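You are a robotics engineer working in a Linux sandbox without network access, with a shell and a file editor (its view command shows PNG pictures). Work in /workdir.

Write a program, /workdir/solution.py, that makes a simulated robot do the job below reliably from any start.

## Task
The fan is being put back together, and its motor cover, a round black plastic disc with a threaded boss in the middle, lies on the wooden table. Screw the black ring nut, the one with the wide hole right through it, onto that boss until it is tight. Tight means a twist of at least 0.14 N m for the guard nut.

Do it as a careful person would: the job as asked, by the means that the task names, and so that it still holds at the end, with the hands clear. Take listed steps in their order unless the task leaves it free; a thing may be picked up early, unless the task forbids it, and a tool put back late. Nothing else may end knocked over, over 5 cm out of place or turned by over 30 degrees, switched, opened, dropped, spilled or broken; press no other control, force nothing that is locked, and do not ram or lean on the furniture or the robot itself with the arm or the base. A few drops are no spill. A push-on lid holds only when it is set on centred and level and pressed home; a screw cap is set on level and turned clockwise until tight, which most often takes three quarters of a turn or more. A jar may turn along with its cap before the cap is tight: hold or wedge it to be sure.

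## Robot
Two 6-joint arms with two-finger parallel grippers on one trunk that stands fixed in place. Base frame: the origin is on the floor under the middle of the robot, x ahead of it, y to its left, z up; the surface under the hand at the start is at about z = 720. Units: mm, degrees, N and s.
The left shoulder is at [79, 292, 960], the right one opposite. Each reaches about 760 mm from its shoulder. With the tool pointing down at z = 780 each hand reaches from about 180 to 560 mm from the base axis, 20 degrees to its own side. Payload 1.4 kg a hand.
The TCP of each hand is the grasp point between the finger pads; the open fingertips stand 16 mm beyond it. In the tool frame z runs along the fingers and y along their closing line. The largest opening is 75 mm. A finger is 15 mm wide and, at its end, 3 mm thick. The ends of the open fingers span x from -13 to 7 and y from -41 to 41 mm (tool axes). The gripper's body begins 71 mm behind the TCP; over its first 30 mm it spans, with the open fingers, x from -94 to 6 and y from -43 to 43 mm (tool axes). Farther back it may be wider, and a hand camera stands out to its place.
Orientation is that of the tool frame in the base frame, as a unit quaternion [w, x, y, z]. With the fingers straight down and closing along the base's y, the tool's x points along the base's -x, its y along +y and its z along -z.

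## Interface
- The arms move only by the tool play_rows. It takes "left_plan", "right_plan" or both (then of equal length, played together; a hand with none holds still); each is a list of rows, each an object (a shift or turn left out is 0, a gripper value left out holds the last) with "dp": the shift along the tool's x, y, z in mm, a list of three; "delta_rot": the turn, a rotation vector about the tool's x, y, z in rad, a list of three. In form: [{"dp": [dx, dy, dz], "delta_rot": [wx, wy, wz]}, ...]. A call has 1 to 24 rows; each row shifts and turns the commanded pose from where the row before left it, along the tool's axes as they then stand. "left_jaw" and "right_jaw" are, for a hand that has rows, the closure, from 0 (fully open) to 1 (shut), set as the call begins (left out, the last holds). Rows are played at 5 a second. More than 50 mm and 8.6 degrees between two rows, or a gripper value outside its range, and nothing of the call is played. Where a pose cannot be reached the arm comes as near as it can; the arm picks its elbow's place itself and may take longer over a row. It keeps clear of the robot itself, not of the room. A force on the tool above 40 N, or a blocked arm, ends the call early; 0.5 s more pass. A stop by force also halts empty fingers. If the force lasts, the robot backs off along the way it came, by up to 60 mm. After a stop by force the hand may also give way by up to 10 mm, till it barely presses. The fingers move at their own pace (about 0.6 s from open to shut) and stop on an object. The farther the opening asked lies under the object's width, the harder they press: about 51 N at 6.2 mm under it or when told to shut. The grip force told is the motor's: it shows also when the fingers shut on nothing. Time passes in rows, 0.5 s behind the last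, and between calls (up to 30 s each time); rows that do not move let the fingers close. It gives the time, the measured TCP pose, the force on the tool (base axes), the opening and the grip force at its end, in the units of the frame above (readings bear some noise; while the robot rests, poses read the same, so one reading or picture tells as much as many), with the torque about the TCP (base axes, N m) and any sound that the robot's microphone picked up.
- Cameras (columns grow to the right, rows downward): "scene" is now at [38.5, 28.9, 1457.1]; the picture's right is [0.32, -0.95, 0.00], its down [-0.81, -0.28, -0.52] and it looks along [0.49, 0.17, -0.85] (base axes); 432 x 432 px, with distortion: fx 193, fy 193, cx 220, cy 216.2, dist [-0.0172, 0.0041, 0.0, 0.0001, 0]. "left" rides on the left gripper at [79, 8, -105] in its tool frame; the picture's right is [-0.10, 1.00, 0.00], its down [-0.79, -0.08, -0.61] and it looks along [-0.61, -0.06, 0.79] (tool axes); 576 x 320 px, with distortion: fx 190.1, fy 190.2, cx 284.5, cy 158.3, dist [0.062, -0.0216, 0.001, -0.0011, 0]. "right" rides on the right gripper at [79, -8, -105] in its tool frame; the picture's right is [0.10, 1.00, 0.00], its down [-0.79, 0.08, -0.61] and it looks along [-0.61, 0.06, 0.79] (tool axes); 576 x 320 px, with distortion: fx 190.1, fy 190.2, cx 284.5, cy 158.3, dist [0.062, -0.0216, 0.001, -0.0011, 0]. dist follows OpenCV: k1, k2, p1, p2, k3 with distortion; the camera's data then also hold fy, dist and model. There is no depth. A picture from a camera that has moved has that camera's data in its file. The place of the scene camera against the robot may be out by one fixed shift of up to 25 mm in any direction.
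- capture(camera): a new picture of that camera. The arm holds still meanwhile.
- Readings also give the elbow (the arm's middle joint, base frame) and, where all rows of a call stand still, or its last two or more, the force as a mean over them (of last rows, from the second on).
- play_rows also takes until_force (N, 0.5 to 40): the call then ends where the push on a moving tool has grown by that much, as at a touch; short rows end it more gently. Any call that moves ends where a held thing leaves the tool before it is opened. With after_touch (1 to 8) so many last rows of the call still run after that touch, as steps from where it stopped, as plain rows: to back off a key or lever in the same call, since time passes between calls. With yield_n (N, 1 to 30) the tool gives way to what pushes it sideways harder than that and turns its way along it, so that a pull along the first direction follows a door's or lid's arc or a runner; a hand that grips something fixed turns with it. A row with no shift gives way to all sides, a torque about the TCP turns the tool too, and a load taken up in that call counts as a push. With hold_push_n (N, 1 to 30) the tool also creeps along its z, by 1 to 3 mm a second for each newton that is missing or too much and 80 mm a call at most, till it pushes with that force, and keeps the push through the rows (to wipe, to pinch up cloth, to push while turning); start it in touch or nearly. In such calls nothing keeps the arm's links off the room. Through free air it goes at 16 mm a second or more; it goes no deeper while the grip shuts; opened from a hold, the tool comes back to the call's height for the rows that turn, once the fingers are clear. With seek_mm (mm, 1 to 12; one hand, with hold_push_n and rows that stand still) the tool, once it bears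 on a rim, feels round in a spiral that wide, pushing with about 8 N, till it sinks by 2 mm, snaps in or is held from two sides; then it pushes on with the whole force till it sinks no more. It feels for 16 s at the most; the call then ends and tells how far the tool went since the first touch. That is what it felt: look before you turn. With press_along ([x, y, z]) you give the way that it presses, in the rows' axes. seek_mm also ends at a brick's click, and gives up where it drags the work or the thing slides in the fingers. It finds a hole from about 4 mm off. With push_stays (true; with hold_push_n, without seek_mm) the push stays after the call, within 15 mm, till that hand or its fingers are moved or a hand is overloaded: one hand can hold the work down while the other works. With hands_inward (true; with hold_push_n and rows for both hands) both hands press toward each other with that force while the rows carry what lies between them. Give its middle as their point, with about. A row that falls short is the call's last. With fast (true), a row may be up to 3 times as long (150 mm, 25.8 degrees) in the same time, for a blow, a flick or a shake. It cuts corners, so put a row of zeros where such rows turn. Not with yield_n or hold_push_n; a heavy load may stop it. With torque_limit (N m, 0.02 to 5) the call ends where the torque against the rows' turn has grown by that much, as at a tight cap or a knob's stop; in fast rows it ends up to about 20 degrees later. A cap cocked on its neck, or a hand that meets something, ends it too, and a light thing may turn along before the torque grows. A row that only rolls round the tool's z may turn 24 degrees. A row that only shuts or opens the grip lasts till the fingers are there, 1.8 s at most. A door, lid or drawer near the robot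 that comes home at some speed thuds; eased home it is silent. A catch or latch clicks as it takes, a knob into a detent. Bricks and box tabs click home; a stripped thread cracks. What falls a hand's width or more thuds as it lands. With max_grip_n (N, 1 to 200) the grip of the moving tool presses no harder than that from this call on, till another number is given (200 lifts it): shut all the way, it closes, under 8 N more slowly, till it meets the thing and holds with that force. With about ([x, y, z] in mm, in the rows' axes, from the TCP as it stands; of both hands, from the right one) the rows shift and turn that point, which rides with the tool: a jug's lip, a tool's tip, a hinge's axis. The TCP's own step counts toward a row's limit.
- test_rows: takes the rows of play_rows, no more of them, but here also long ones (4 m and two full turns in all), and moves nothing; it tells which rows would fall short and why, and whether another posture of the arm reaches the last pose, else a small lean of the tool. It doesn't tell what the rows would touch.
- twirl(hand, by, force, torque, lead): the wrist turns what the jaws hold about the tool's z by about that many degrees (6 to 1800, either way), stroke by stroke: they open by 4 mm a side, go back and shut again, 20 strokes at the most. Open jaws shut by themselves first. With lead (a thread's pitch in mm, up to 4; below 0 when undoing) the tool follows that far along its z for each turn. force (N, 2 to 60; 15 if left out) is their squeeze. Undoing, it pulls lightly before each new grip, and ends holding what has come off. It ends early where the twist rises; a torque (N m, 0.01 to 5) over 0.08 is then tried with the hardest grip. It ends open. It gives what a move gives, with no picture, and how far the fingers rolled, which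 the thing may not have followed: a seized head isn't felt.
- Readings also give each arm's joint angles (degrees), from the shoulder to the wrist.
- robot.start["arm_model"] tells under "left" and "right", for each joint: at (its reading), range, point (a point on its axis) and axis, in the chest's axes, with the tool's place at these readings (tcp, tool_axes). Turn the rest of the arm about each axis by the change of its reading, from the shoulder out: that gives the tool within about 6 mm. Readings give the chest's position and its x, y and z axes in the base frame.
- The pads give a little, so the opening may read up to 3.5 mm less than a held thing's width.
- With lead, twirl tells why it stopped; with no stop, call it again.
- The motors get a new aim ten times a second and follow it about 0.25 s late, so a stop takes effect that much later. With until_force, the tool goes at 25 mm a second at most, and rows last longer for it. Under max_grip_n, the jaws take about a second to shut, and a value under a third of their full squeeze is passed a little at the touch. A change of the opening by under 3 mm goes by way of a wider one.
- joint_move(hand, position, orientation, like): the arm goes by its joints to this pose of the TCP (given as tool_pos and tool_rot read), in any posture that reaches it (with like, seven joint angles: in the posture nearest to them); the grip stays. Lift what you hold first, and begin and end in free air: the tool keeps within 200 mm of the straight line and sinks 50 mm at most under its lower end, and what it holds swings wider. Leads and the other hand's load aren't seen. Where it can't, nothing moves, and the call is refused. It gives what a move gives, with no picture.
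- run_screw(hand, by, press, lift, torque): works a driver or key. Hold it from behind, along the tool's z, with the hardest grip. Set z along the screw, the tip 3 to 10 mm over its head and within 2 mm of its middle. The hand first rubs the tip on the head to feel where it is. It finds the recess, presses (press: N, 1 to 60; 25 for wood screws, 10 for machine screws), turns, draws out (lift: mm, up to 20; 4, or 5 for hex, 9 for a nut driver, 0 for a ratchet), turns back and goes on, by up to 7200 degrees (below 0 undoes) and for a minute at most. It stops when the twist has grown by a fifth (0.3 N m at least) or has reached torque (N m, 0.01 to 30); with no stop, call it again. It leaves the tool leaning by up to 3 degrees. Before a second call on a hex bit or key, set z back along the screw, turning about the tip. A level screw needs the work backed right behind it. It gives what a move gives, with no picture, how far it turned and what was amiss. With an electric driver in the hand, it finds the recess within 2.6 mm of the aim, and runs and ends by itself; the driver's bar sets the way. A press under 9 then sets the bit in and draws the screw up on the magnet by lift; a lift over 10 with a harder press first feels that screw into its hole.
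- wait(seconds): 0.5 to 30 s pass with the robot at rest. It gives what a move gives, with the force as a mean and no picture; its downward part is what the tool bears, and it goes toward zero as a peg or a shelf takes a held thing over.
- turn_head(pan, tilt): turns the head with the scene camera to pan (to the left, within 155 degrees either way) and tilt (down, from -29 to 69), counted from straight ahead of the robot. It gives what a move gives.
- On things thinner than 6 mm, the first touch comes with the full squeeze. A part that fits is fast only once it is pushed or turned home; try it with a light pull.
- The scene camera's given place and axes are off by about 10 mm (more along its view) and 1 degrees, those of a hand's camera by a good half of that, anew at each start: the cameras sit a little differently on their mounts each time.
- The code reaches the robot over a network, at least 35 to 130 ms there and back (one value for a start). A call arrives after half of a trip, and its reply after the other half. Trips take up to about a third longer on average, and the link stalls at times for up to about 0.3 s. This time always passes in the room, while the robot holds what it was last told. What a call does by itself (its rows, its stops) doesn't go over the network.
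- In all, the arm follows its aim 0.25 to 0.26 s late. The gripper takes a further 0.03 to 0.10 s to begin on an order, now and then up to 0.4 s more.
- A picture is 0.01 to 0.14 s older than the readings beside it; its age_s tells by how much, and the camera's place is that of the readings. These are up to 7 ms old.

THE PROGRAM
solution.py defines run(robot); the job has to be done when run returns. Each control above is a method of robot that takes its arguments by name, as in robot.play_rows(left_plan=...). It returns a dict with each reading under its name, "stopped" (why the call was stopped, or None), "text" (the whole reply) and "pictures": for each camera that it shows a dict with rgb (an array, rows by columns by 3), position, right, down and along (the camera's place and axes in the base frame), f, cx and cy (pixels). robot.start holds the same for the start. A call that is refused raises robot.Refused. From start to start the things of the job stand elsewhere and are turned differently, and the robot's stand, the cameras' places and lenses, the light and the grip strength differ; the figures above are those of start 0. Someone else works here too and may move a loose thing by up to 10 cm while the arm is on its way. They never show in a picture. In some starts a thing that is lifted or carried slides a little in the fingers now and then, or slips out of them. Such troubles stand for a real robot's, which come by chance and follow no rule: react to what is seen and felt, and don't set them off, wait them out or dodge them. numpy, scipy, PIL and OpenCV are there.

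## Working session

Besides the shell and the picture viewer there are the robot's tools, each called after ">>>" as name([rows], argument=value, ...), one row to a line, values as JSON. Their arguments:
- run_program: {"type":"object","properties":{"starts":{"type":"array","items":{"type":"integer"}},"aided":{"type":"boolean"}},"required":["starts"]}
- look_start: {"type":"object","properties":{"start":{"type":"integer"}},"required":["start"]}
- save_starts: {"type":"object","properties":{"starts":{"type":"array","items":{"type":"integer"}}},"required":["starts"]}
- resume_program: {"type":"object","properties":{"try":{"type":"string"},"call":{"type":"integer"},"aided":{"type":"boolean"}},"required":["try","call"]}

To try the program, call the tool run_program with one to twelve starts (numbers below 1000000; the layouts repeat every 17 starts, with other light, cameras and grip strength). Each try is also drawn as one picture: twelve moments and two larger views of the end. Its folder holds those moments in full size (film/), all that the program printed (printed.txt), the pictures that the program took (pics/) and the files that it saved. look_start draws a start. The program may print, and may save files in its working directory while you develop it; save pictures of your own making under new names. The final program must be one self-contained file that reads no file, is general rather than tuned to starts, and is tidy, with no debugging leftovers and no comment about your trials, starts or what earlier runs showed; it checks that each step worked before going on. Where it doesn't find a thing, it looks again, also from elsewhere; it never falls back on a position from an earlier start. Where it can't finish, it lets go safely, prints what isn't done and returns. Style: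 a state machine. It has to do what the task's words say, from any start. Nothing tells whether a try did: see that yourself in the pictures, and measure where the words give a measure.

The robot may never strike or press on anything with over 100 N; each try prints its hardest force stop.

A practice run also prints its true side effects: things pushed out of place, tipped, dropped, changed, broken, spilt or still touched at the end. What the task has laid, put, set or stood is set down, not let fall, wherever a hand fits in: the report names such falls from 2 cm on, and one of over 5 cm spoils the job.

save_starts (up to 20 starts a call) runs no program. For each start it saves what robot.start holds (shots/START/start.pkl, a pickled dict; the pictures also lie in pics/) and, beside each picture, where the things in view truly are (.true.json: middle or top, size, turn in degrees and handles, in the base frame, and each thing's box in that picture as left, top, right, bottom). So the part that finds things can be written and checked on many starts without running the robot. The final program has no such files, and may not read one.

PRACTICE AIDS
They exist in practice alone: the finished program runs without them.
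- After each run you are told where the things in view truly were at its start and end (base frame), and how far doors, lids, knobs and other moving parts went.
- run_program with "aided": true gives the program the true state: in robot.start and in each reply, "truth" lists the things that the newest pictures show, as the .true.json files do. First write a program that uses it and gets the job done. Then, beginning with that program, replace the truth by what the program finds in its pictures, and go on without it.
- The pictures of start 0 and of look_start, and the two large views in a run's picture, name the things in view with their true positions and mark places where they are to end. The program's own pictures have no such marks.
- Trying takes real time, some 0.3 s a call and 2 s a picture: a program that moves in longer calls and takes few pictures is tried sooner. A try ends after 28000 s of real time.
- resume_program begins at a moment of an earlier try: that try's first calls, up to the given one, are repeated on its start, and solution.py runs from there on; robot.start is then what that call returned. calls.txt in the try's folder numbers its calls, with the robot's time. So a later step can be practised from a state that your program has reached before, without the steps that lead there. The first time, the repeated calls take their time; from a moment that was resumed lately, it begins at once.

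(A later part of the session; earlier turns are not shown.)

```bash
cd /workdir; cat dev/exp.py; echo ------; cat dev/e1.py; echo ------; cat dev/e3.py; echo -----; cat solution.py
```

```text
import pickle
np.set_printoptions(precision=2, suppress=True, linewidth=190)
def ypr(P): return np.degrees(P.axis[:2]), round(float(np.degrees(np.arctan2(P.R[1,0],P.R[0,0]))),1)
class Ex:
    def __init__(s,robot,h='right'):
        s.r=robot; s.last=robot.start; s.log=[]; s.truth={}; s.h=h; s.mount=Pose()
        s.aim=s.tool(); s.note(robot.start,'start')
    def tool(s):
        q=s.last[s.h+'_tool_rot']; return Pose(s.last[s.h+'_tool_pos'],Rotation.from_quat([q[1],q[2],q[3],q[0]]).as_matrix())
    def note(s,o,tag):
        for t in o.get('truth',[]) or []: s.truth[t['name']]=t
        if 'right_tool_pos' in o: s.last=o
        s.log.append((tag,dict(o),(s.aim.p,s.aim.R))); return o
    def show(s,tag=''):
        T=s.tool(); o=s.last; h=s.h
        extra=[l for l in o['text'].split('\n') if not l.startswith(('time','left_','right_','chest','head',h+' joints allow'))]
        print(tag,o['time_s'],T(GRIP_POINT),'hd %.1f'%heading_of(T),'e',T.p-s.aim.p,np.degrees(rotvec(T.R@s.aim.R.T)).round(1),'F',o[h+'_force'],'T',o[h+'_torque'],'w',o[h+'_width'],o[h+'_grip_force'],o['stopped'] or '',extra or '')
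    def rows(s,path):
        rows=[]
        for P in path:
            d=s.aim.inv()@P; rows.append({'dp':d.p.tolist(),'delta_rot':rotvec(d.R).tolist()}); s.aim=P
        return rows
    def play(s,path,tag,jaw=None,**kw):
        rows=s.rows(path)
        if jaw is not None: kw[s.h+'_jaw']=jaw
        for i in range(0,len(rows),24):
            o=s.note(s.r.play_rows(**{s.h+'_plan':rows[i:i+24]},**kw),tag)
            if o['stopped']: break
        if tag: s.show(tag)
        return o
    def go(s,T,step=40,rstep=8,still=1,tag='go',**kw):
        A=s.aim; rv=rotvec(A.R.T@T.R)
        n=max(1,int(np.ceil(max(np.linalg.norm(T.p-A.p)/step,np.degrees(np.linalg.norm(rv))/rstep))))
        return s.play([Pose(A.p+(T.p-A.p)*i/n,A.R@rot(rv*i/n)) for i in range(1,n+1)]+[T]*still,tag,**kw)
    def by(s,T,**kw):
        M=s.tool(); return s.go(Pose(s.aim.p+T.p-M.p,T.R@M.R.T@s.aim.R),**kw)
    def settle(s,T,n=3,tol=.7,**kw):
        for i in range(n):
            s.by(T,tag='',**kw); e=s.tool().p-T.p; print('  settle',e,np.degrees(rotvec(s.tool().R@T.R.T)).round(1),end='')
            if np.linalg.norm(e)<tol: break
        print(); s.show('settled')
    def cap(s,tag='cap',hide=True):
        v=View(s.note(s.r.capture(camera=s.h),tag)['pictures'][s.h],s.mount)
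        if hide: v.hide_fingers(s.tool(),s.last[s.h+'_width'])
        return v
    def tr(s,tag=''):
        print('   TRUE',tag,*[(s.truth[n]['centre'],s.truth[n]['yaw'],s.truth[n]['tilt']) for n in('guard nut','motor cover')],{k:v for k,v in s.truth['guard nut'].items() if k not in('name','centre','size','yaw','tilt','foot_top_z','box')} or '')
    def save(s): pickle.dump(s.log,open('log.pkl','wb'))
def about(T,c,axis,deg,dz=0):
    R=rot(axis*np.radians(deg)); return Pose(c+R@(T.p-c)+axis*dz,R@T.R)
def pad(): print('\n'*1+(' '*99+'\n')*25)
------
def run(robot):
    l=Ex(robot,'left'); l.go(grasp([300,330,950],0,0))
    e=Ex(robot); k=Chain(robot.start,'right')
    try:
        nut=Pose(np.r_[e.truth['guard nut']['centre'][:2],720]); cover=Pose(np.r_[e.truth['motor cover']['centre'][:2],720])
        b=k.bearing(nut.p); lean=22
        e.go(grasp(nut.p+[0,0,110],b,lean),still=2)
        e.mount,sup=e.cap('mount',False).measure_mount(e.tool(),75); print('mount',e.mount.p,np.degrees(rotvec(e.mount.R)),sup)
        nut,sup,vis=e.cap('nut').measure_nut(nut,30); print('nut',nut.p,ypr(nut),sup,vis)
        hd=np.round((b-ypr(nut)[1])/60)*60
        for h in (50,28):
            e.settle(nut@grasp([0,0,h],hd,lean),step=15)
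            nut,sup,vis=e.cap('nut').measure_nut(nut,10); print('nut',nut.p,ypr(nut),sup,vis)
        e.settle(nut@grasp([0,0,10],hd,lean),step=5)
        n2,sup,vis=e.cap('nut').measure_nut(nut,10); print('nut',n2.p,ypr(n2),sup,vis); e.tr()
        e.go(e.aim,jaw=1.0,still=6,max_grip_n=30,tag='shut')
        n2,sup,vis=e.cap('held').measure_nut(n2,10); print('nut',n2.p,ypr(n2),sup,vis); e.tr()
        held=e.tool().inv()@n2; print('held',held.p,held.axis)
        e.go(e.aim.shifted([0,0,70]),step=15)
        n2,sup,vis=e.cap('held').measure_nut(e.tool()@held,6); e.tr()
        held=e.tool().inv()@n2; print('held',held.p,held.axis,sup,vis)
        b=k.bearing(cover.p)+60
        e.go(grasp(cover.p+[0,0,100],b,lean))
        def look(span):
            v=e.cap('cover'); a=np.linspace(0,6.28,24)
            v.hide((e.tool()@held)(np.vstack([circle(35,0,a),circle(35,16,a)])))
            c,sup,vis=v.measure_cover(cover,span); rel=c.inv()@e.tool()@held
            print('cover',c.p,ypr(c),sup,vis,'REL',rel.p,ypr(rel)); e.tr(); return c
        cover=look(30)
        yaw=ypr(cover.inv()@e.tool()@held)[1]
        for h in (55,40):
            e.settle(cover@Pose([0,0,h],spin(yaw))@held.inv(),step=10); cover=look(8)
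        for h in (35,32,29,26):
            e.by(cover@Pose([0,0,h],spin(yaw))@held.inv(),step=3); cover=look(8)
        print('STATE',[ (P.p.tolist(),P.R.tolist()) for P in (e.mount,held,cover,e.aim)])
    finally: e.save()
------
K=np.array([80,80,80,20,10,10.]); D=np.radians([.2,.7,.4,.35,.35,.35])
def loaded(k,path,F,lead=1.):
    Q=np.array([k.solve(P) for P in path]); V=np.gradient(Q,axis=0) if len(Q)>1 else Q*0; out=[]
    for P,q,v,f in zip(path,Q,V,np.broadcast_to(F,(len(path),3))):
        J=k.forward(q)[1]; w=np.r_[f/1000,np.cross(P.R@GRIP_POINT,f)/1000]
        out.append(k.forward(q+J.T@w/K+lead*D*np.tanh(v/np.radians(.1)))[0])
    return out
def run(robot):
    e=Ex(robot); e.mount,held,cover,e.aim=[Pose(*s) for s in STATE]; k=Chain(START,'right')
    def look(span=15):
        v=e.cap('cover'); a=np.linspace(0,6.28,24)
        v.hide(cover(np.vstack([circle(35,12,a),circle(35,38,a)])))
        c,sup,vis=v.measure_cover(cover,span); rel=c.inv()@e.tool()
        print('   grip',rel(GRIP_POINT),'%.1f'%heading_of(rel),np.degrees(rotvec(rel.R@grasp([0,0,0],heading_of(rel),14).R.T))[:2],'%.2f'%sup,c.p,ypr(c)[0],end=''); e.tr(); assert sup>.7; return c
    try:
        for stroke in range(NS):
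            e.go(e.aim.shifted([0,0,36]),step=12,tag='')
            zn=e.truth['guard nut']['centre'][2]-728
            hd=e.truth['guard nut']['yaw']+1.5; hd+=np.floor((48+112-hd)/60)*60
            h0=heading_of(cover.inv()@e.tool())
            e.go(cover@grasp([0,0,zn+36],h0,14),tag='');e.play([cover@grasp([0,0,zn+36],a,14) for a in np.linspace(h0,hd,30)],'')
            cover=look()
            for h in (27,18,9): e.by(cover@grasp([0,0,zn+h],hd,14),step=5,tag='')
            e.go(e.aim,jaw=1.0,still=5,max_grip_n=200,tag='shut'); cover=look()
            T=e.tool(); c=cover([0,0,zn+9]); F=-cover.axis*PUSH[stroke]
            e.play(loaded(k,[T]*5,F*np.array([.25,.5,.75,1,1])[:,None]),'press')
            n=24 if hd-180>48-112 else 16
            path=[about(T,c,cover.axis,-7.5*j,-2.5*7.5*j/360) for j in range(n+1)]; rows=loaded(k,path,F)[1:]
            if zn>14: e.play(rows,'turn')
            else:
                for i in range(0,n,2):
                    e.play(rows[i:i+2],'turn'); e.cap(); e.tr()
                    if e.last['right_torque'][2]>.2: path=path[:i+3]; break
            if e.last['right_torque'][2]>.2 and zn<=14: break
            look()
            e.play(loaded(k,[e.tool()]*4,F*np.array([.6,.3,0,0])[:,None]),'ease')
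            e.go(e.aim,jaw=0.,still=4,tag=''); cover=look()
        print('STATE',[ (P.p.round(2).tolist(),P.R.round(5).tolist()) for P in (e.mount,held,cover,e.aim)])
    finally: e.save(); pad()
-----
import cv2
import numpy as np
from scipy import ndimage
from scipy.spatial.transform import Rotation

# The parts, in mm. A solid is a list of rings: inner radius, outer radius, bottom, top.
TABLE_Z = 720.0
NUT_HEIGHT, NUT_HOLE, NUT_BODY, NUT_FLANGE, NUT_RIB = 16.0, 20.6, 29.5, 33.7, 34.5
COVER_RIM, COVER_SEAT, COVER_HEIGHT = 63.0, 12.0, 32.0
NUT_SOLID = [(NUT_HOLE, NUT_FLANGE, 0, 2.5), (NUT_HOLE, NUT_BODY, 0, NUT_HEIGHT)]
COVER_SOLID = [(0, COVER_RIM, 0, 2), (0, 41, 0, COVER_SEAT), (0, 20, 0, COVER_HEIGHT)]

# A finger's outline as its hand's camera sees it: tool x, y outward from the pad, tool z.
FINGER = np.array([(-28, -0.2, -18), (-14, -0.8, 0), (-5, -0.1, 14), (1, -0.1, 16), (7.2, 0, 15.5),
                   (7.2, 2.5, 15.5), (7.2, 4.3, 6), (7.2, 6.2, -6), (7.2, 10, -18), (7.2, 21.9, -46)])
FINGER_SAMPLES = (8, 8, 3, 2, 4, 4, 5, 6, 12)
GRIP_POINT = np.array([0.0, 0.0, 9.5])

UP = np.array([0.0, 0.0, 1.0])


# ---------------------------------------------------------------- geometry

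def unit(v):
    v = np.asarray(v, float)
    return v / np.maximum(np.linalg.norm(v, axis=-1, keepdims=True), 1e-9)


def rot(vector):
    return Rotation.from_rotvec(vector).as_matrix()


def rotvec(matrix):
    return Rotation.from_matrix(matrix).as_rotvec()


def spin(degrees):
    return rot(UP * np.radians(degrees))


def wrap(degrees, period=360.0):
    return (degrees + period / 2) % period - period / 2


def angle_between(a, b):
    return np.degrees(np.arctan2(np.linalg.norm(np.cross(a, b)), a @ b))


def circle(radius, height, angles):
    return np.stack([radius * np.cos(angles), radius * np.sin(angles), height + 0 * angles], -1)


class Pose:
    """A rigid frame: origin p and axes R (as columns)."""

    def __init__(self, p=(0, 0, 0), R=np.eye(3)):
        self.p, self.R = np.array(p, float), np.array(R, float)

    def __matmul__(self, other):
        return Pose(self.p + self.R @ other.p, self.R @ other.R)

    def __call__(self, points):
        return np.asarray(points, float) @ self.R.T + self.p

    def inv(self):
        return Pose(-self.R.T @ self.p, self.R.T)

    def shifted(self, by):
        return Pose(self.p + by, self.R)

    @property
    def axis(self):
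        return self.R[:, 2]


def grasp(point, heading, lean):
    """The tool pose with its grip point at point, the fingers leaning out towards heading."""
    R = spin(heading) @ rot([0, -np.radians(lean), 0]) @ np.diag([-1.0, 1.0, -1.0])
    return Pose(np.asarray(point, float) - R @ GRIP_POINT, R)


def heading_of(tool):
    return np.degrees(np.arctan2(-tool.R[0, 1], tool.R[1, 1]))


# ---------------------------------------------------------------- outlines

def blocked(solid, eye, points, ribs=False):
    """Which sight lines from eye through points meet the solid."""
    way = (points - eye) / (points[:, 2:] - eye[2])
    hit = np.zeros(len(points), bool)
    for inner, outer, bottom, top in solid:
        cut = eye + way * (np.linspace(bottom, top, 9)[:, None, None] - eye[2])
        radius = np.hypot(cut[..., 0], cut[..., 1])
        hit |= ((radius >= inner) & (radius <= outer)).any(0)
        if ribs:
            off_rib = np.abs(wrap(np.degrees(np.arctan2(cut[..., 1], cut[..., 0])), 60))
            hit |= ((radius >= outer) & (radius <= NUT_RIB + 1) & (off_rib < 6)).any(0)
    return hit


def ring_outline(solid, edges, eye, ribs=False, count=72):
    """Points and tangents of those circular edges that stand against the background."""
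    angles = np.linspace(0, 2 * np.pi, count, endpoint=False)
    points, tangents = [], []
    for radius, height, side in edges:
        free = ~blocked(solid, eye, circle(radius + 0.1 * side, height, angles), ribs)
        free &= ~blocked(solid, eye, circle(radius + 3 * side, height, angles), ribs)
        points.append(circle(radius, height, angles[free]))
        tangents.append(circle(-side, 0, angles[free] + np.pi / 2))
    return np.vstack(points), np.vstack(tangents)


def cover_outline(eye):
    return ring_outline(COVER_SOLID, [(COVER_RIM, 0, 1), (COVER_RIM, 2, 1)], eye, count=120)


def nut_outline(eye, ribs=False):
    edges = [(NUT_FLANGE, 0, 1), (NUT_FLANGE, 2.5, 1), (NUT_BODY, NUT_HEIGHT, 1),
             (NUT_HOLE, 0, -1), (NUT_HOLE, NUT_HEIGHT, -1)]
    return ring_outline(NUT_SOLID, edges, eye, ribs)


def ribbed_nut_outline(eye):
    return nut_outline(eye, ribs=True)


def finger_outline(width):
    points, tangents = [], []
    for side in (-1, 1):
        corners = (FINGER + [0, width / 2, 0]) * [1, side, 1]
        for a, b, count in zip(corners[:-1], corners[1:], FINGER_SAMPLES):
            spread = 0.3 if np.linalg.norm(b - a) < 4 else 1.0
            share = 0.5 + spread * ((np.arange(count) + 0.5) / count - 0.5)
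            points.append(a + (b - a) * share[:, None])
            tangents.append(np.tile(unit(b - a) * side, (count, 1)))
    return np.vstack(points), np.vstack(tangents)


# ---------------------------------------------------------------- pictures

def lattice(*spans):
    """All points of a box grid; each span is (half extent, step)."""
    axes = [np.arange(-(half // step), half // step + 1) * step for half, step in spans]
    return np.stack(np.meshgrid(*axes, indexing="ij"), -1).reshape(-1, len(spans)).astype(float)


class View:
    """One picture with its camera, in which dark outlines are searched and fitted."""

    def __init__(self, picture, mount=Pose()):
        axes = np.array([picture["right"], picture["down"], picture["along"]], float).T
        self.camera = Pose(picture["position"], rot(rotvec(axes))) @ mount
        self.focal = np.array([picture["f"], picture.get("fy", picture["f"])], float)
        self.centre = np.array([picture["cx"], picture["cy"]], float)
        self.lens = np.array(picture.get("dist", np.zeros(5)), float)
        self.rgb = np.asarray(picture["rgb"])
        # Bright and brown is high, dark and grey is low, so that shadowed wood stays apart from black.
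        self.tone = self.rgb.astype(np.float32) @ np.array([0.8, 0.2, -0.5], np.float32)
        self.log_tone = np.log(np.maximum(cv2.GaussianBlur(self.tone, (0, 0), 0.7), 0) + 8)
        self.usable = np.zeros(self.tone.shape, np.uint8)
        self.usable[3:-3, 3:-3] = 1

    def project(self, points):
        local = self.camera.inv()(points)
        depth = np.maximum(local[..., 2], 1.0)
        x, y = local[..., 0] / depth, local[..., 1] / depth
        r2 = np.minimum(x * x + y * y, 3.6)
        k1, k2, p1, p2, k3 = self.lens
        gain = 1 + r2 * (k1 + r2 * (k2 + r2 * k3)) + 2 * np.clip(p1 * y + p2 * x, -0.1, 0.1)
        return np.stack([x * gain + p2 * r2, y * gain + p1 * r2], -1) * self.focal + self.centre

    @staticmethod
    def sample(image, pixels, order=1):
        return ndimage.map_coordinates(image, [pixels[..., 1], pixels[..., 0]], order=order, mode="nearest")

    def sees(self, pixels):
        return self.sample(self.usable, pixels, 0) > 0

    def hide(self, points, margin=3):
        """Leave the convex hull of these points out of every search."""
        hull = cv2.convexHull(np.clip(self.project(points), -3000, 3000).round().astype(np.int32))
        cv2.fillPoly(self.usable, [hull], 0)
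        cv2.polylines(self.usable, [hull], True, 0, 2 * margin)

    def hide_fingers(self, tool, width):
        root = np.array([(-60, 0, -45), (7, 27, -57), (7, 0, -70)])
        for side in (-1, 1):
            for part in (FINGER[1:-1], np.vstack([FINGER[[0, 1, -2, -1]], root])):
                self.hide(tool((part + [0, width / 2, 0]) * [1, side, 1]))
        self.hide(tool([(7, y, z) for y in (-62, 0, 62) for z in (-51, -110)]))

    def edge_normals(self, points, tangents):
        pixels = self.project(points)
        along = unit(self.project(points + 0.3 * tangents) - pixels)
        return pixels, np.stack([along[:, 1], -along[:, 0]], -1)

    def search(self, outline, pose, shifts, gap=2.0, contrast=0.5):
        """The shift of pose at which the outline best parts dark from light."""
        points, tangents = outline(pose.inv()(self.camera.p))
        points, tangents = pose(points[::2]), tangents[::2] @ pose.R.T
        normals = self.edge_normals(points, tangents)[1] * gap
        pixels = self.project(points + shifts[:, None])
        step = self.sample(self.log_tone, pixels + normals) - self.sample(self.log_tone, pixels - normals)
        score = np.where(self.sees(pixels), np.tanh(np.maximum(step, 0) / contrast), 0.3).sum(1)
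        return pose.shifted(shifts[score.argmax()])

    def find_edges(self, pixels, normals, reach):
        """The offset of the best dark-to-light step along each normal, and whether it is distinct."""
        offsets = np.arange(-reach - 2.5, reach + 2.55, 0.1)
        profile = self.sample(self.tone, pixels[:, None] + normals[:, None] * offsets[:, None])
        slope = ndimage.gaussian_filter1d(profile, 7, order=1, axis=1)
        best = slope[:, 25:-25].argmax(1) + 25
        rows = np.arange(len(pixels))
        ratio = (profile[rows, best + 20] + 8) / (np.maximum(profile[rows, best - 20], 0) + 8)
        return offsets[best], (ratio > 1.15) & (np.abs(offsets[best]) < reach - 0.05)

    def fit(self, outline, pose, slack_mm=10.0, slack_deg=(4.0, 4.0, 0.01), reaches=(4, 3, 2, 2)):
        """Pull the outline on to the picture's edges.

        Returns the pose, the share of the visible outline that met an edge, and the share visible.
        """
        stiffness = 1 / np.r_[[slack_mm] * 3, np.radians(slack_deg)] ** 2
        nudges = np.diag([0.05] * 3 + [0.0005] * 3)
        change, support, visible = np.zeros(6), 0.0, 0.0

        def moved(by):
            return pose @ Pose(by[:3], rot(by[3:]))

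        for reach in reaches:
            now = moved(change)
            points, tangents = outline(now.inv()(self.camera.p))
            pixels, normals = self.edge_normals(now(points), tangents @ now.R.T)
            seen = self.sees(pixels)
            if seen.sum() < 12:
                return pose, 0.0, 0.0
            offsets, distinct = self.find_edges(pixels, normals, reach)
            edges = pixels + normals * offsets[:, None]

            def misfit(by):
                return ((self.project(moved(by)(points)) - edges) * normals).sum(1)

            for scale in (reach / 2, reach / 4, reach / 6):
                miss = misfit(change)
                slopes = np.stack([(misfit(change + n) - miss) / n.sum() for n in nudges], 1)
                weighted = slopes.T * (seen & distinct) / (scale ** 2 + miss ** 2) * scale ** 2 / 0.5 ** 2
                change -= np.linalg.solve(weighted @ slopes + np.diag(stiffness),
                                          weighted @ miss + stiffness * change)
            support = (distinct & (np.abs(misfit(change)) < 0.8))[seen].mean()
            visible = seen.mean()
        return moved(change), support, visible

    def turn_to_ribs(self, nut):
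        """The nut's pose turned about its axis so that its x points at a rib."""
        eye = nut.inv()(self.camera.p)
        angles = np.radians(np.arange(360.0))
        total, count = np.zeros(60), np.zeros(60)
        for radius, height in ((32, 15), (33.5, 15), (33, 11)):
            points = circle(radius, height, angles)
            pixels = self.project(nut(points))
            use = self.sees(pixels) & ~blocked(NUT_SOLID, eye, points)
            if use.any():
                tone = self.sample(self.log_tone, pixels)
                total += (use * (tone - tone[use].mean())).reshape(6, 60).sum(0)
                count += use.reshape(6, 60).sum(0)
        tone = ndimage.gaussian_filter1d(total / (count + 1), 1.5, mode="wrap")
        return nut @ Pose(R=spin(wrap(tone.argmin(), 60)))

    def rough_shifts(self, pose, span):
        """Trial shifts across and along the line of sight to pose."""
        sight = unit(pose.p - self.camera.p)
        across = unit(np.cross(sight, self.camera.R[:, 1]))
        step = max(1.5, 2 * np.linalg.norm(pose.p - self.camera.p) / self.focal[0])
        grid = lattice((span, step), (span, step), (min(span, 20), 4 * step))
        return grid @ np.array([across, np.cross(sight, across), sight])

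    def measure_nut(self, guess, span, slack_deg=4.0):
        slack = (slack_deg, slack_deg, 0.01)
        nut = self.search(nut_outline, guess, self.rough_shifts(guess, span))
        nut = self.turn_to_ribs(self.fit(nut_outline, nut, slack_deg=slack)[0])
        return self.fit(ribbed_nut_outline, nut, slack_deg=slack, reaches=(2, 2))

    def measure_cover(self, guess, span):
        return self.fit(cover_outline, self.search(cover_outline, guess, self.rough_shifts(guess, span)))

    def measure_mount(self, tool, width):
        """How the camera really sits against its given place, from where it sees the fingers."""
        fingers = finger_outline(width)
        shifts = lattice((14, 1.4), (14, 1.4), (27, 3)) @ self.camera.R.T
        seen = self.search(lambda eye: fingers, tool, shifts, contrast=0.3)
        seen, support, _ = self.fit(lambda eye: fingers, seen, slack_deg=(0.4, 0.4, 0.4))
        return self.camera.inv() @ tool @ seen.inv() @ self.camera, support


# ---------------------------------------------------------------- arms

class Chain:
    """An arm's kinematics, from the model that the robot gives."""

    def __init__(self, start, side):
        model = start["arm_model"][side]
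        chest = Pose(start["chest position"], np.array(start["chest axes"], float).T)
        self.used = [i for i, (low, high) in enumerate(model["range"]) if high > low]
        self.home = np.radians(model["at"])[self.used]
        self.limits = np.radians(model["range"])[self.used]
        self.limits[2, 0] = np.radians(28)  # Keeps the elbow short of stretched.
        self.points = chest(np.array(model["point"])[self.used])
        self.axes = unit(np.array(model["axis"])[self.used] @ chest.R.T)
        self.tool = chest @ Pose(model["tcp"], rot(rotvec(np.array(model["tool_axes"], float).T)))

    def forward(self, angles):
        link, points, axes = Pose(), [], []
        for point, axis, turn in zip(self.points, self.axes, rot(self.axes * (angles - self.home)[:, None])):
            points.append(link(point))
            axes.append(link.R @ axis)
            link = link @ Pose(point - turn @ point, turn)
        tool = link @ self.tool
        return tool, np.vstack([np.cross(axes, tool.p - np.array(points)).T, np.array(axes).T])

    def solve(self, target):
        angles, weights = self.home.copy(), np.array([1, 1, 1, 200, 200, 200.0])
        for _ in range(30):
            tool, jacobian = self.forward(angles)
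            miss = np.r_[target.p - tool.p, rotvec(target.R @ tool.R.T)] * weights
            if np.linalg.norm(miss) < 0.05:
                return angles
            jacobian *= weights[:, None]
            step = np.linalg.solve(jacobian.T @ jacobian + 25 * np.eye(len(angles)), jacobian.T @ miss)
            angles += step * min(1, 0.5 / np.abs(step).max())
            angles[2] = max(angles[2], 0.7 * self.limits[2, 0])
        return None

    def margin(self, target):
        """Degrees left to the nearest joint limit at this pose; negative if it is out of reach."""
        angles = self.solve(target)
        if angles is None:
            return -90.0
        return np.degrees(min((angles - self.limits[:, 0]).min(), (self.limits[:, 1] - angles).min()))

    def bearing(self, point):
        return np.degrees(np.arctan2(*(point[:2] - self.points[0, :2])[::-1]))

    def distance(self, point):
        return np.linalg.norm(point[:2] - self.points[0, :2])

import pickle
np.set_printoptions(precision=2, suppress=True, linewidth=190)
def ypr(P): return np.degrees(P.axis[:2]), round(float(np.degrees(np.arctan2(P.R[1,0],P.R[0,0]))),1)
class Ex:
    def __init__(s,robot,h='right'):
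        s.r=robot; s.last=robot.start; s.log=[]; s.truth={}; s.h=h; s.mount=Pose()
        s.aim=s.tool(); s.note(robot.start,'start')
    def tool(s):
        q=s.last[s.h+'_tool_rot']; return Pose(s.last[s.h+'_tool_pos'],Rotation.from_quat([q[1],q[2],q[3],q[0]]).as_matrix())
    def note(s,o,tag):
        for t in o.get('truth',[]) or []: s.truth[t['name']]=t
        if 'right_tool_pos' in o: s.last=o
        s.log.append((tag,dict(o),(s.aim.p,s.aim.R))); return o
    def show(s,tag=''):
        T=s.tool(); o=s.last; h=s.h
        extra=[l for l in o['text'].split('\n') if not l.startswith(('time','left_','right_','chest','head',h+' joints allow'))]
        print(tag,o['time_s'],T(GRIP_POINT),'hd %.1f'%heading_of(T),'e',T.p-s.aim.p,np.degrees(rotvec(T.R@s.aim.R.T)).round(1),'F',o[h+'_force'],'T',o[h+'_torque'],'w',o[h+'_width'],o[h+'_grip_force'],o['stopped'] or '',extra or '')
    def rows(s,path):
        rows=[]
        for P in path:
            d=s.aim.inv()@P; rows.append({'dp':d.p.tolist(),'delta_rot':rotvec(d.R).tolist()}); s.aim=P
        return rows
    def play(s,path,tag,jaw=None,**kw):
        rows=s.rows(path)
        if jaw is not None: kw[s.h+'_jaw']=jaw
        for i in range(0,len(rows),24):
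            o=s.note(s.r.play_rows(**{s.h+'_plan':rows[i:i+24]},**kw),tag)
            if o['stopped']: break
        if tag: s.show(tag)
        return o
    def go(s,T,step=40,rstep=8,still=1,tag='go',**kw):
        A=s.aim; rv=rotvec(A.R.T@T.R)
        n=max(1,int(np.ceil(max(np.linalg.norm(T.p-A.p)/step,np.degrees(np.linalg.norm(rv))/rstep))))
        return s.play([Pose(A.p+(T.p-A.p)*i/n,A.R@rot(rv*i/n)) for i in range(1,n+1)]+[T]*still,tag,**kw)
    def by(s,T,**kw):
        M=s.tool(); return s.go(Pose(s.aim.p+T.p-M.p,T.R@M.R.T@s.aim.R),**kw)
    def settle(s,T,n=3,tol=.7,**kw):
        for i in range(n):
            s.by(T,tag='',**kw); e=s.tool().p-T.p; print('  settle',e,np.degrees(rotvec(s.tool().R@T.R.T)).round(1),end='')
            if np.linalg.norm(e)<tol: break
        print(); s.show('settled')
    def cap(s,tag='cap',hide=True):
        v=View(s.note(s.r.capture(camera=s.h),tag)['pictures'][s.h],s.mount)
        if hide: v.hide_fingers(s.tool(),s.last[s.h+'_width'])
        return v
    def tr(s,tag=''):
        print('   TRUE',tag,*[(s.truth[n]['centre'],s.truth[n]['yaw'],s.truth[n]['tilt']) for n in('guard nut','motor cover')],{k:v for k,v in s.truth['guard nut'].items() if k not in('name','centre','size','yaw','tilt','foot_top_z','box')} or '')
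    def save(s): pickle.dump(s.log,open('log.pkl','wb'))
def about(T,c,axis,deg,dz=0):
    R=rot(axis*np.radians(deg)); return Pose(c+R@(T.p-c)+axis*dz,R@T.R)
def pad(): print('\n'*1+(' '*99+'\n')*25)
START={'arm_model': {'left': {'at': [22.16, 22.3, 0.0, 85.96, 71.47, 90.42, 22.08], 'range': [[-148.0, 173.0], [-88.0, 118.0], [0.0, 0.0], [2.0, 175.0], [-88.0, 88.0], [2.0, 178.0], [-118.0, 118.0]], 'point': [[60.0, 300.0, -40.9], [78.5, 292.4, 0.0], [78.5, 292.4, 0.0], [171.3, 254.7, 244.3], [404.2, 159.8, 224.5], [441.1, 144.8, 150.7], [404.8, 159.9, 115.2]], 'axis': [[0.0, 0.0, -1.0], [0.3771, 0.9262, 0.0], [0.0, 0.0, 0.0], [0.3771, 0.9262, 0.0], [0.3771, 0.9262, 0.0], [0.9262, -0.3771, 0.0047], [-0.0071, -0.005, 1.0]], 'slides': [False, False, False, False, False, False, False], 'tcp': [361.7, 160.6, -16.1], 'tool_axes': [[-1.0, 0.0014, -0.0071], [0.0014, 1.0, 0.005], [0.0071, 0.005, -1.0]]}, 'right': {'at': [19.5, 26.22, 0.0, 80.77, 72.73, 89.6, 19.45], 'range': [[-148.0, 173.0], [-88.0, 118.0], [0.0, 0.0], [2.0, 175.0], [-88.0, 88.0], [2.0, 178.0], [-118.0, 118.0]], 'point': [[60.0, -300.0, -40.9], [78.8, -293.3, 0.0], [78.8, -293.3, 0.0], [188.8, -254.4, 236.8], [426.2, -170.3, 222.6], [463.8, -157.0, 148.8], [426.6, -169.9, 113.3]], 'axis': [[0.0, 0.0, 1.0], [-0.3338, 0.9426, 0.0], [0.0, 0.0, 0.0], [-0.3338, 0.9426, 0.0], [-0.3338, 0.9426, 0.0], [-0.9426, -0.3338, -0.0049], [0.0023, 0.0081, -1.0]], 'slides': [False, False, False, False, False, False, False], 'tcp': [382.9, -168.9, -17.8], 'tool_axes': [[-1.0, -0.0009, -0.0023], [-0.0009, 1.0, 0.0081], [0.0023, 0.0081, -1.0]]}}, 'chest position': [0.1, -0.1, 960.0], 'chest axes': [[1.0, 0.0, 0.0], [0.0, 1.0, 0.0], [0.0, 0.0, 1.0]]}
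AIM=([333.98530355595176, 2.8567975287955267, 752.5102908760471], [[0.7480440822751349, -0.6329900559252857, -0.19940252013752258], [-0.6016236847203473, -0.7736377088744811, 0.19881133359175698], [-0.2801180772377945, -0.02874747542668298, -0.9595351103312169]])
K=np.array([80,80,80,20,10,10.]); D=np.radians([.2,.7,.4,.35,.35,.35])
def loaded(k,path,F,lead=1.):
    Q=np.array([k.solve(P) for P in path]); V=np.gradient(Q,axis=0) if len(Q)>1 else Q*0; out=[]
    for P,q,v,f in zip(path,Q,V,np.broadcast_to(F,(len(path),3))):
        J=k.forward(q)[1]; w=np.r_[f/1000,np.cross(P.R@GRIP_POINT,f)/1000]
        out.append(k.forward(q+J.T@w/K+lead*D*np.tanh(v/np.radians(.1)))[0])
    return out
def run(robot):
    e=Ex(robot); e.aim=Pose(*AIM); k=Chain(START,'right'); axis=unit([.006,-.042,1])
    T=e.tool(); c=T(GRIP_POINT); now=[0,0]
    def to(a,F):
        n=max(2,int(abs(a-now[0])/5)+1,int(abs(F-now[1])/4)+1)
        rows=loaded(k,[about(T,c,axis,x) for x in np.linspace(now[0],a,n+1)],-axis*np.linspace(now[1],F,n+1)[:,None],0)[1:]
        now[:]=a,F; o=e.play(rows+rows[-1:]*4,''); e.cap(); n,cv=e.truth['guard nut'],e.truth['motor cover']
        print(a,'hd %.1f'%heading_of(e.tool()),'Fz',o['right_force'][2],'Tz',o['right_torque'][2],'nut',n['yaw'],n['centre'][2],'cover',cv['yaw'],'rel',(n['yaw']-cv['yaw'])%360,o['stopped'] or '',[l for l in o['text'].split('\n') if 'sound' in l or 'crack' in l] or '')
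    to(0,25)
    for a in (1,2,3,4,5,6,7,8,10,15,20,15,10,5,0,-2,-4,-6,-10,-20): to(a,25)
    for a in (-20,-30,-50): to(a,34)
    to(-50,0); pad()
```

>>> resume_program(try="008_start0", call=149, aided=true)

```text
start 0: the program ran to its end; ended at 254 s after 50 calls; force stops 0; side effects: guard nut is still touched; picture: runs/009_start0/film.png
truly, at the start (base frame, mm): motor cover middle [328.0, -1.0, 736.0], turned -25.0 degrees; spinner nut middle [445.0, 262.0, 733.0], turned -45.0 degrees; steel parts dish middle [502.0, 177.0, 733.0], turned -45.0 degrees; grease brush middle [307.0, 307.0, 724.0], turned -45.0 degrees; guard nut middle [530.0, -35.0, 728.0], turned -45.0 degrees; small oil cup middle [262.0, 403.0, 734.0], turned -45.0 degrees; right table drawer middle [608.0, -166.0, 611.0], slid to 0.0 (shut 0.0, open 300.0); rim ring clip middle [325.0, 515.0, 727.0], turned to 80.0 degrees (shut 0.0, open 80.0)
truly, at the end (base frame, mm): motor cover middle [329.0, -5.0, 736.0], turned 169.0 degrees; guard nut middle [329.0, -5.0, 743.0], turned 30.0 degrees; grease brush middle [307.0, 307.0, 724.0], turned -45.0 degrees; small oil cup middle [262.0, 403.0, 734.0], turned -45.0 degrees; steel parts dish middle [502.0, 177.0, 733.0], turned -45.0 degrees; spinner nut middle [445.0, 262.0, 733.0], turned -45.0 degrees; rim ring clip middle [325.0, 515.0, 727.0], turned to 80.0 degrees (shut 0.0, open 80.0)
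truly, parts that move: right table drawer slides from 0 (shut) to 300 (open) mm: 0 at the start, 0 to 0 on the way, 0 at the end; rim ring clip turns from 0 (shut) to 80 (open) degrees: 80 at the start, 80 to 80 on the way, 80 at the end
```

```bash
cd /workdir; grep -v '^ *$' runs/009_start0/printed.txt
```

```text
0 hd 141.3 Fz 22.7 Tz 0.06 nut 79.0 743.0 cover -142.0 rel 221.0  
1 hd 141.4 Fz 22.8 Tz -0.12 nut 79.0 743.0 cover -142.0 rel 221.0  
2 hd 141.6 Fz 23.7 Tz -0.25 nut 79.0 743.0 cover -142.0 rel 221.0  
3 hd 142.1 Fz 23.9 Tz -0.29 nut 80.0 743.0 cover -142.0 rel 222.0  
4 hd 142.9 Fz 24.3 Tz -0.29 nut 81.0 743.0 cover -142.0 rel 223.0  
5 hd 144.0 Fz 22.7 Tz -0.32 nut 82.0 743.0 cover -142.0 rel 224.0  
6 hd 144.9 Fz 24.0 Tz -0.33 nut 83.0 743.0 cover -142.0 rel 225.0  
7 hd 146.2 Fz 23.5 Tz -0.32 nut 84.0 743.0 cover -142.0 rel 226.0  
8 hd 147.0 Fz 22.8 Tz -0.31 nut 85.0 743.0 cover -142.0 rel 227.0  
10 hd 149.2 Fz 23.6 Tz -0.29 nut 87.0 743.0 cover -142.0 rel 229.0  
15 hd 154.6 Fz 23.4 Tz -0.26 nut 93.0 743.0 cover -142.0 rel 235.0  
20 hd 159.8 Fz 23.3 Tz -0.19 nut 98.0 743.0 cover -142.0 rel 240.0  
15 hd 157.0 Fz 24.5 Tz 0.17 nut 95.0 743.0 cover -142.0 rel 237.0  
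10 hd 152.7 Fz 23.6 Tz 0.21 nut 91.0 743.0 cover -142.0 rel 233.0  
5 hd 147.6 Fz 23.5 Tz 0.25 nut 86.0 743.0 cover -142.0 rel 228.0  
0 hd 142.7 Fz 22.7 Tz 0.24 nut 81.0 743.0 cover -142.0 rel 223.0  
-2 hd 141.1 Fz 23.3 Tz 0.37 nut 79.0 743.0 cover -142.0 rel 221.0  
-4 hd 140.1 Fz 23.2 Tz 0.49 nut 78.0 743.0 cover -143.0 rel 221.0  
-6 hd 137.9 Fz 23.9 Tz 0.51 nut 76.0 743.0 cover -145.0 rel 221.0  
-10 hd 134.0 Fz 24.1 Tz 0.5 nut 72.0 743.0 cover -149.0 rel 221.0  
-20 hd 123.9 Fz 24.0 Tz 0.45 nut 62.0 743.0 cover -159.0 rel 221.0  
-20 hd 123.8 Fz 30.7 Tz 0.5 nut 62.0 743.0 cover -159.0 rel 221.0  
-30 hd 114.6 Fz 31.4 Tz 0.61 nut 53.0 743.0 cover -168.0 rel 221.0  
-50 hd 94.6 Fz 32.9 Tz 0.58 nut 33.0 743.0 cover 172.0 rel 221.0  
-50 hd 91.5 Fz 1.7 Tz 0.08 nut 30.0 743.0 cover 169.0 rel 221.0  
```

```bash
cd /workdir; cat dev/vis0.py; cat dev/mont.py; ls shots/0 shots/0/pics; python3 - <<'E'
import json,pickle
for s in range(17):
    t=json.load(open(f'shots/{s}/pics/000_scene.true.json'))
    t=t if isinstance(t,list) else t.get('things',t)
    st=pickle.load(open(f'shots/{s}/start.pkl','rb'))
    print(s,st['head pan, tilt'],[round(x) for x in st['left_tool_pos']],[round(x) for x in st['right_tool_pos']],[(o['name'][:9],[round(c) for c in o['centre'][:2]]) for o in t if 'drawer' not in o['name']])
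E
```

```text
import numpy as np, cv2, pickle
from scipy import ndimage as ndi, optimize as opt
from kin import *
np.set_printoptions(precision=2,suppress=True,linewidth=170)
class View:
    def __init__(s,pic):
        s.rgb=np.asarray(pic['rgb']); s.pos=np.array(pic['position'],float)
        s.R=Rot.from_matrix(np.array([pic['right'],pic['down'],pic['along']]).T).as_matrix()
        s.f=np.array([pic['f'],pic.get('fy',pic['f'])]); s.c=np.array([pic['cx'],pic['cy']]); s.d=np.array(pic.get('dist',[0]*5),float)
        s.g=s.rgb.astype(np.float32)@np.array([.5,.4,.1],np.float32)
    def px(s,P):
        x,y=P[...,0]/P[...,2],P[...,1]/P[...,2]; r=x*x+y*y;k1,k2,p1,p2,k3=s.d
        return np.stack([x*k+2*p1*x*y+p2*(r+2*x*x),y*k+p1*(r+2*y*y)+2*p2*x*y],-1)*s.f+s.c
    def ray(s,uv):
        K=np.array([[s.f[0],0,s.c[0]],[0,s.f[1],s.c[1]],[0,0,1]])
        u=cv2.undistortPoints(np.asarray(uv,float).reshape(-1,1,2),K,s.d)[:,0]
        return np.c_[u,np.ones(len(u))]
    def cam(s,P): return (P-s.pos)@s.R
    def at(s,uv,img=None): return ndi.map_coordinates(s.g if img is None else img,[uv[...,1],uv[...,0]],order=1,mode='nearest')
def circ(r,z,a): return np.stack([r*np.cos(a),r*np.sin(a),z+0*a],-1)
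def show(v,curves,centre,half,S=4,g=.6):
    x0,y0=int(centre[0]-half),int(centre[1]-half)
    M=np.array([[S,0,S*(-x0+.5)-.5],[0,S,S*(-y0+.5)-.5]])
    im=cv2.warpAffine(v.rgb,M,(2*half*S,2*half*S),flags=cv2.INTER_CUBIC)
    im=(255*(im/255.)**g).astype(np.uint8)
    for uv,col in curves:
        for p in uv:
            q=M@[p[0],p[1],1]
            if np.all(np.abs(q)<5000): cv2.circle(im,(int(round(q[0])),int(round(q[1]))),1,col,-1)
    return im
def grid(ims,n,fn='/tmp/m.png'):
    ims=list(ims)
    while len(ims)%n: ims.append(ims[0]*0)
    cv2.imwrite(fn,np.vstack([np.hstack(ims[i:i+n]) for i in range(0,len(ims),n)])[...,::-1])
import sys,cv2,numpy as np,glob
# mont.py out cols scale gamma files...
out,cols,sc,g=sys.argv[1],int(sys.argv[2]),float(sys.argv[3]),float(sys.argv[4])
ims=[]
for f in sys.argv[5:]:
    im=cv2.imread(f); im=cv2.resize(im,None,fx=sc,fy=sc,interpolation=cv2.INTER_CUBIC if sc>1 else cv2.INTER_AREA)
    im=(255*(im/255.)**g).astype(np.uint8)
    cv2.putText(im,'/'.join(f.split('/')[-3::2]),(3,12),0,0.4,(0,255,255),1); ims.append(im)
H=max(i.shape[0] for i in ims);W=max(i.shape[1] for i in ims)
ims=[np.pad(i,((0,H-i.shape[0]),(0,W-i.shape[1]),(0,0))) for i in ims]
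while len(ims)%cols: ims.append(ims[0]*0)
cv2.imwrite(out,np.vstack([np.hstack(ims[i:i+cols]) for i in range(0,len(ims),cols)]))
shots/0:
pics
start.pkl

shots/0/pics:
000_left.json
000_left.png
000_left.true.json
000_right.json
000_right.png
000_right.true.json
000_scene.json
000_scene.png
000_scene.true.json
0 [18.9, 58.5] [362, 160, 944] [383, -169, 942] [('motor cov', [328, -1]), ('spinner n', [445, 262]), ('steel par', [502, 177]), ('grease br', [307, 307]), ('guard nut', [530, -35]), ('small oil', [262, 403]), ('rim ring ', [325, 515])]
1 [21.4, 65.5] [311, 126, 952] [371, -132, 909] [('motor cov', [267, 42]), ('grease br', [343, 272]), ('guard nut', [566, -71]), ('spinner n', [481, 226]), ('steel par', [537, 141]), ('small oil', [297, 368]), ('rim ring ', [360, 479])]
2 [-6.4, 49.2] [330, 526, 906] [358, -164, 909] [('motor cov', [547, 146]), ('guard nut', [550, -150]), ('steel par', [680, 20]), ('small oil', [670, 350]), ('grease br', [634, 250])]
3 [-7.5, 65.2] [306, 135, 975] [370, -130, 909] [('motor cov', [339, 87]), ('guard nut', [566, -71]), ('grease br', [343, 272]), ('spinner n', [481, 226]), ('small oil', [297, 368]), ('steel par', [537, 141]), ('rim ring ', [360, 479])]
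4 [-7.0, 68.8] [255, 99, 1010] [301, -145, 998] [('motor cov', [305, -11]), ('grease br', [343, 272]), ('spinner n', [481, 226]), ('small oil', [297, 368]), ('guard nut', [566, -71]), ('steel par', [537, 141])]
5 [-4.6, 58.2] [259, 83, 1003] [401, -229, 909] [('motor cov', [383, -40]), ('guard nut', [566, -71]), ('grease br', [343, 272]), ('spinner n', [481, 226]), ('small oil', [297, 368]), ('steel par', [537, 141])]
6 [26.6, 68.8] [354, 179, 930] [315, -108, 992] [('motor cov', [469, 85]), ('grease br', [342, 343]), ('spinner n', [481, 297]), ('steel par', [537, 212]), ('small oil', [297, 439]), ('guard nut', [566, 0]), ('rim ring ', [360, 550])]
7 [-0.5, 60.8] [356, 172, 909] [337, -205, 939] [('motor cov', [320, 26]), ('grease br', [343, 272]), ('spinner n', [481, 226]), ('steel par', [537, 141]), ('small oil', [297, 368]), ('guard nut', [566, -71]), ('rim ring ', [360, 479])]
8 [-10.3, 60.5] [311, 123, 950] [373, -216, 909] [('motor cov', [425, 30]), ('grease br', [343, 272]), ('spinner n', [481, 226]), ('guard nut', [566, -71]), ('steel par', [537, 141]), ('small oil', [297, 368]), ('rim ring ', [360, 479])]
9 [-16.6, 68.8] [266, 54, 978] [316, -235, 972] [('motor cov', [362, -61]), ('grease br', [343, 272]), ('spinner n', [481, 226]), ('steel par', [537, 141]), ('guard nut', [566, -71]), ('small oil', [297, 368])]
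10 [1.1, 68.8] [295, 158, 1005] [355, -171, 932] [('motor cov', [298, 102]), ('grease br', [343, 272]), ('guard nut', [566, -71]), ('spinner n', [481, 226]), ('small oil', [297, 368]), ('steel par', [537, 141]), ('rim ring ', [360, 479])]
11 [-15.1, 68.8] [304, 142, 960] [337, -204, 956] [('motor cov', [395, 22]), ('grease br', [343, 272]), ('spinner n', [481, 226]), ('small oil', [297, 368]), ('steel par', [537, 141]), ('guard nut', [566, -71]), ('rim ring ', [360, 479])]
12 [14.9, 67.5] [303, 144, 966] [373, -122, 909] [('motor cov', [301, 103]), ('guard nut', [566, -71]), ('grease br', [343, 272]), ('spinner n', [481, 226]), ('small oil', [297, 368]), ('steel par', [537, 141]), ('rim ring ', [360, 479])]
13 [12.5, 62.2] [375, 124, 910] [254, -102, 1008] [('motor cov', [370, 90]), ('grease br', [378, 236]), ('spinner n', [516, 191]), ('steel par', [573, 106]), ('small oil', [332, 332]), ('guard nut', [601, -106]), ('rim ring ', [396, 444])]
14 [14.3, 68.8] [373, 220, 944] [377, -116, 909] [('motor cov', [316, 110]), ('spinner n', [445, 262]), ('grease br', [307, 307]), ('guard nut', [530, -35]), ('steel par', [502, 177]), ('small oil', [262, 403]), ('rim ring ', [325, 515])]
15 [8.7, 60.7] [364, 153, 909] [308, -133, 978] [('motor cov', [296, 28]), ('grease br', [343, 272]), ('spinner n', [481, 226]), ('steel par', [537, 141]), ('small oil', [297, 368]), ('guard nut', [566, -71]), ('rim ring ', [360, 479])]
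16 [-10.4, 56.9] [320, 99, 942] [351, -179, 935] [('motor cov', [388, 18]), ('steel par', [502, 177]), ('spinner n', [445, 262]), ('grease br', [307, 307]), ('guard nut', [530, -35]), ('small oil', [262, 403])]
```

```bash
cd /workdir; python3 dev/mont.py /tmp/m.png 3 1.3 0.9 shots/{0,2,5,6,9,13}/pics/000_scene.png
```

```text
(no output)
```

View /tmp/m.png

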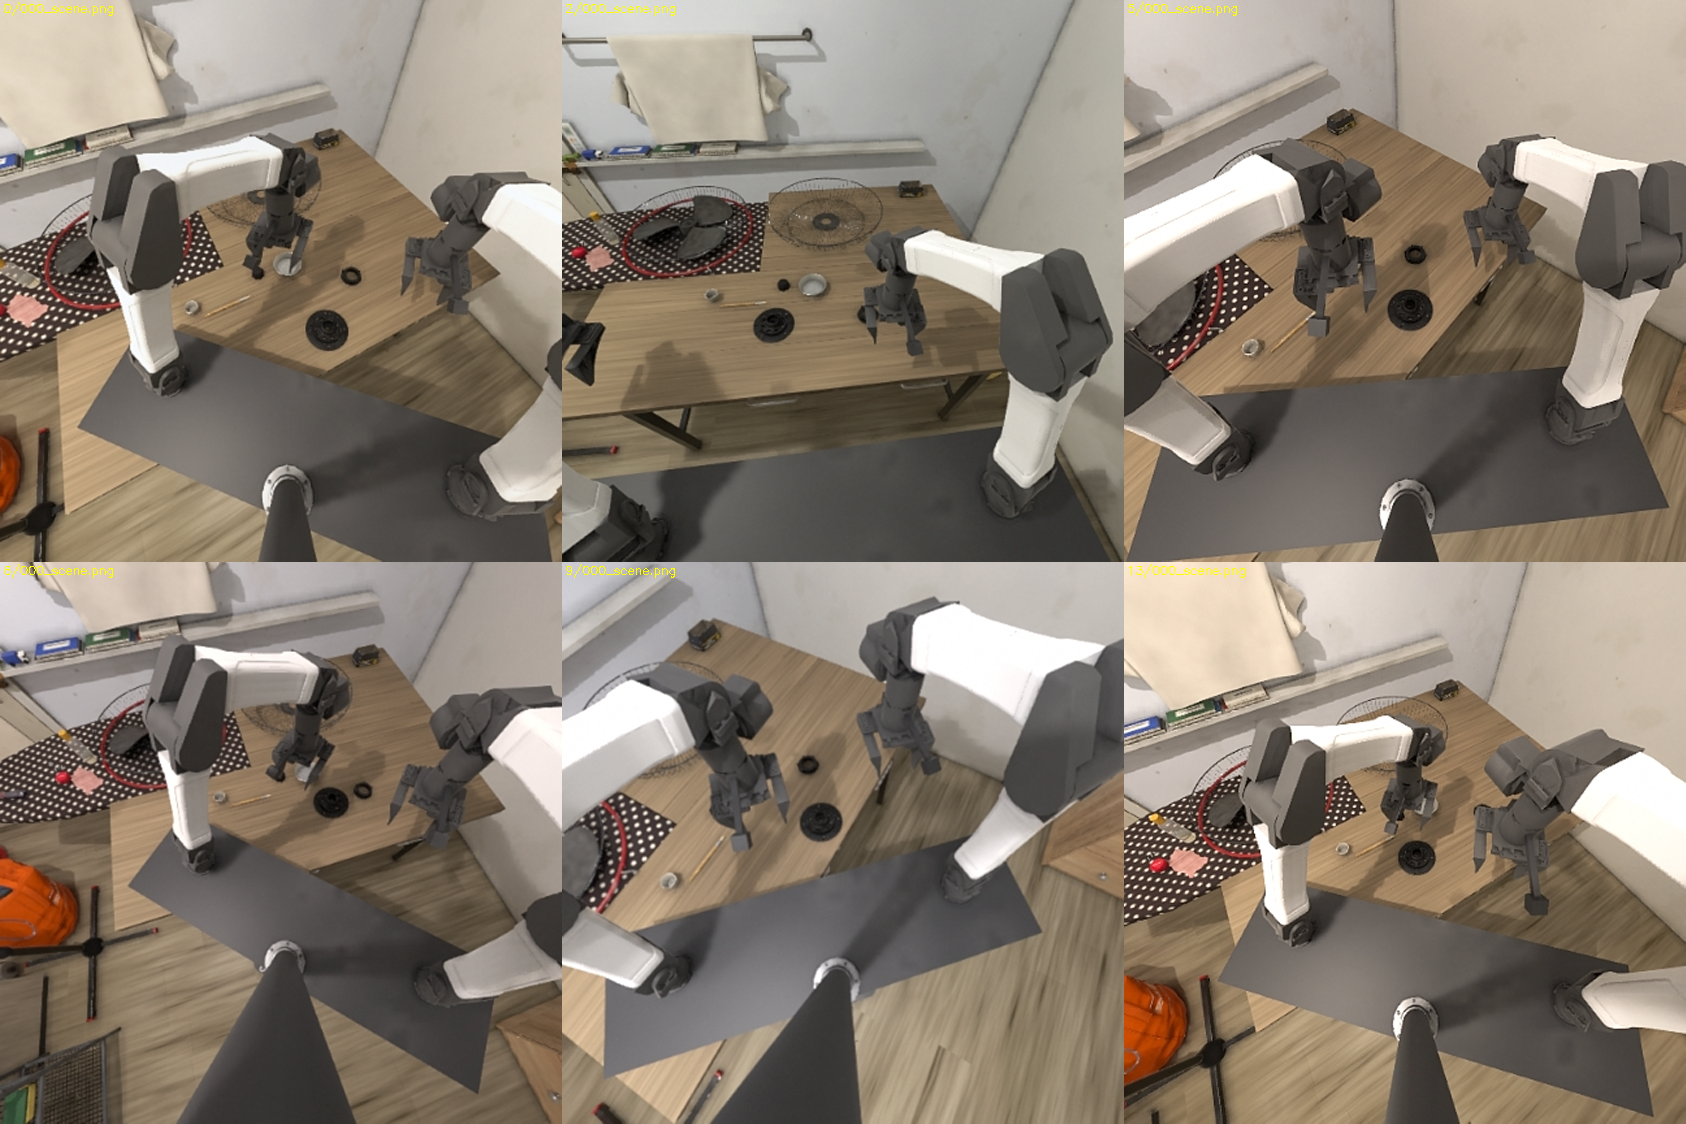

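>>> save_starts(starts=[20,21,22,23,24,25,26,27,28,29,30,31,32,33,34,35,36,37,38,39])

```text
shots/20: start.pkl, pics/000_scene.true.json, pics/000_right.true.json, pics/000_left.true.json
shots/21: start.pkl, pics/000_scene.true.json, pics/000_right.true.json, pics/000_left.true.json
shots/22: start.pkl, pics/000_scene.true.json, pics/000_right.true.json, pics/000_left.true.json
shots/23: start.pkl, pics/000_scene.true.json, pics/000_right.true.json, pics/000_left.true.json
shots/24: start.pkl, pics/000_scene.true.json, pics/000_right.true.json, pics/000_left.true.json
shots/25: start.pkl, pics/000_scene.true.json, pics/000_right.true.json, pics/000_left.true.json
shots/26: start.pkl, pics/000_scene.true.json, pics/000_right.true.json, pics/000_left.true.json
shots/27: start.pkl, pics/000_scene.true.json, pics/000_right.true.json, pics/000_left.true.json
shots/28: start.pkl, pics/000_scene.true.json, pics/000_right.true.json, pics/000_left.true.json
shots/29: start.pkl, pics/000_scene.true.json, pics/000_right.true.json, pics/000_left.true.json
shots/30: start.pkl, pics/000_scene.true.json, pics/000_right.true.json, pics/000_left.true.json
shots/31: start.pkl, pics/000_scene.true.json, pics/000_right.true.json, pics/000_left.true.json
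shots/32: start.pkl, pics/000_scene.true.json, pics/000_right.true.json, pics/000_left.true.json
shots/33: start.pkl, pics/000_scene.true.json, pics/000_right.true.json, pics/000_left.true.json
shots/34: start.pkl, pics/000_scene.true.json, pics/000_right.true.json, pics/000_left.true.json
shots/35: start.pkl, pics/000_scene.true.json, pics/000_right.true.json, pics/000_left.true.json
shots/36: start.pkl, pics/000_scene.true.json, pics/000_right.true.json, pics/000_left.true.json
shots/37: start.pkl, pics/000_scene.true.json, pics/000_right.true.json, pics/000_left.true.json
shots/38: start.pkl, pics/000_scene.true.json, pics/000_right.true.json, pics/000_left.true.json
shots/39: start.pkl, pics/000_scene.true.json, pics/000_right.true.json, pics/000_left.true.json
```

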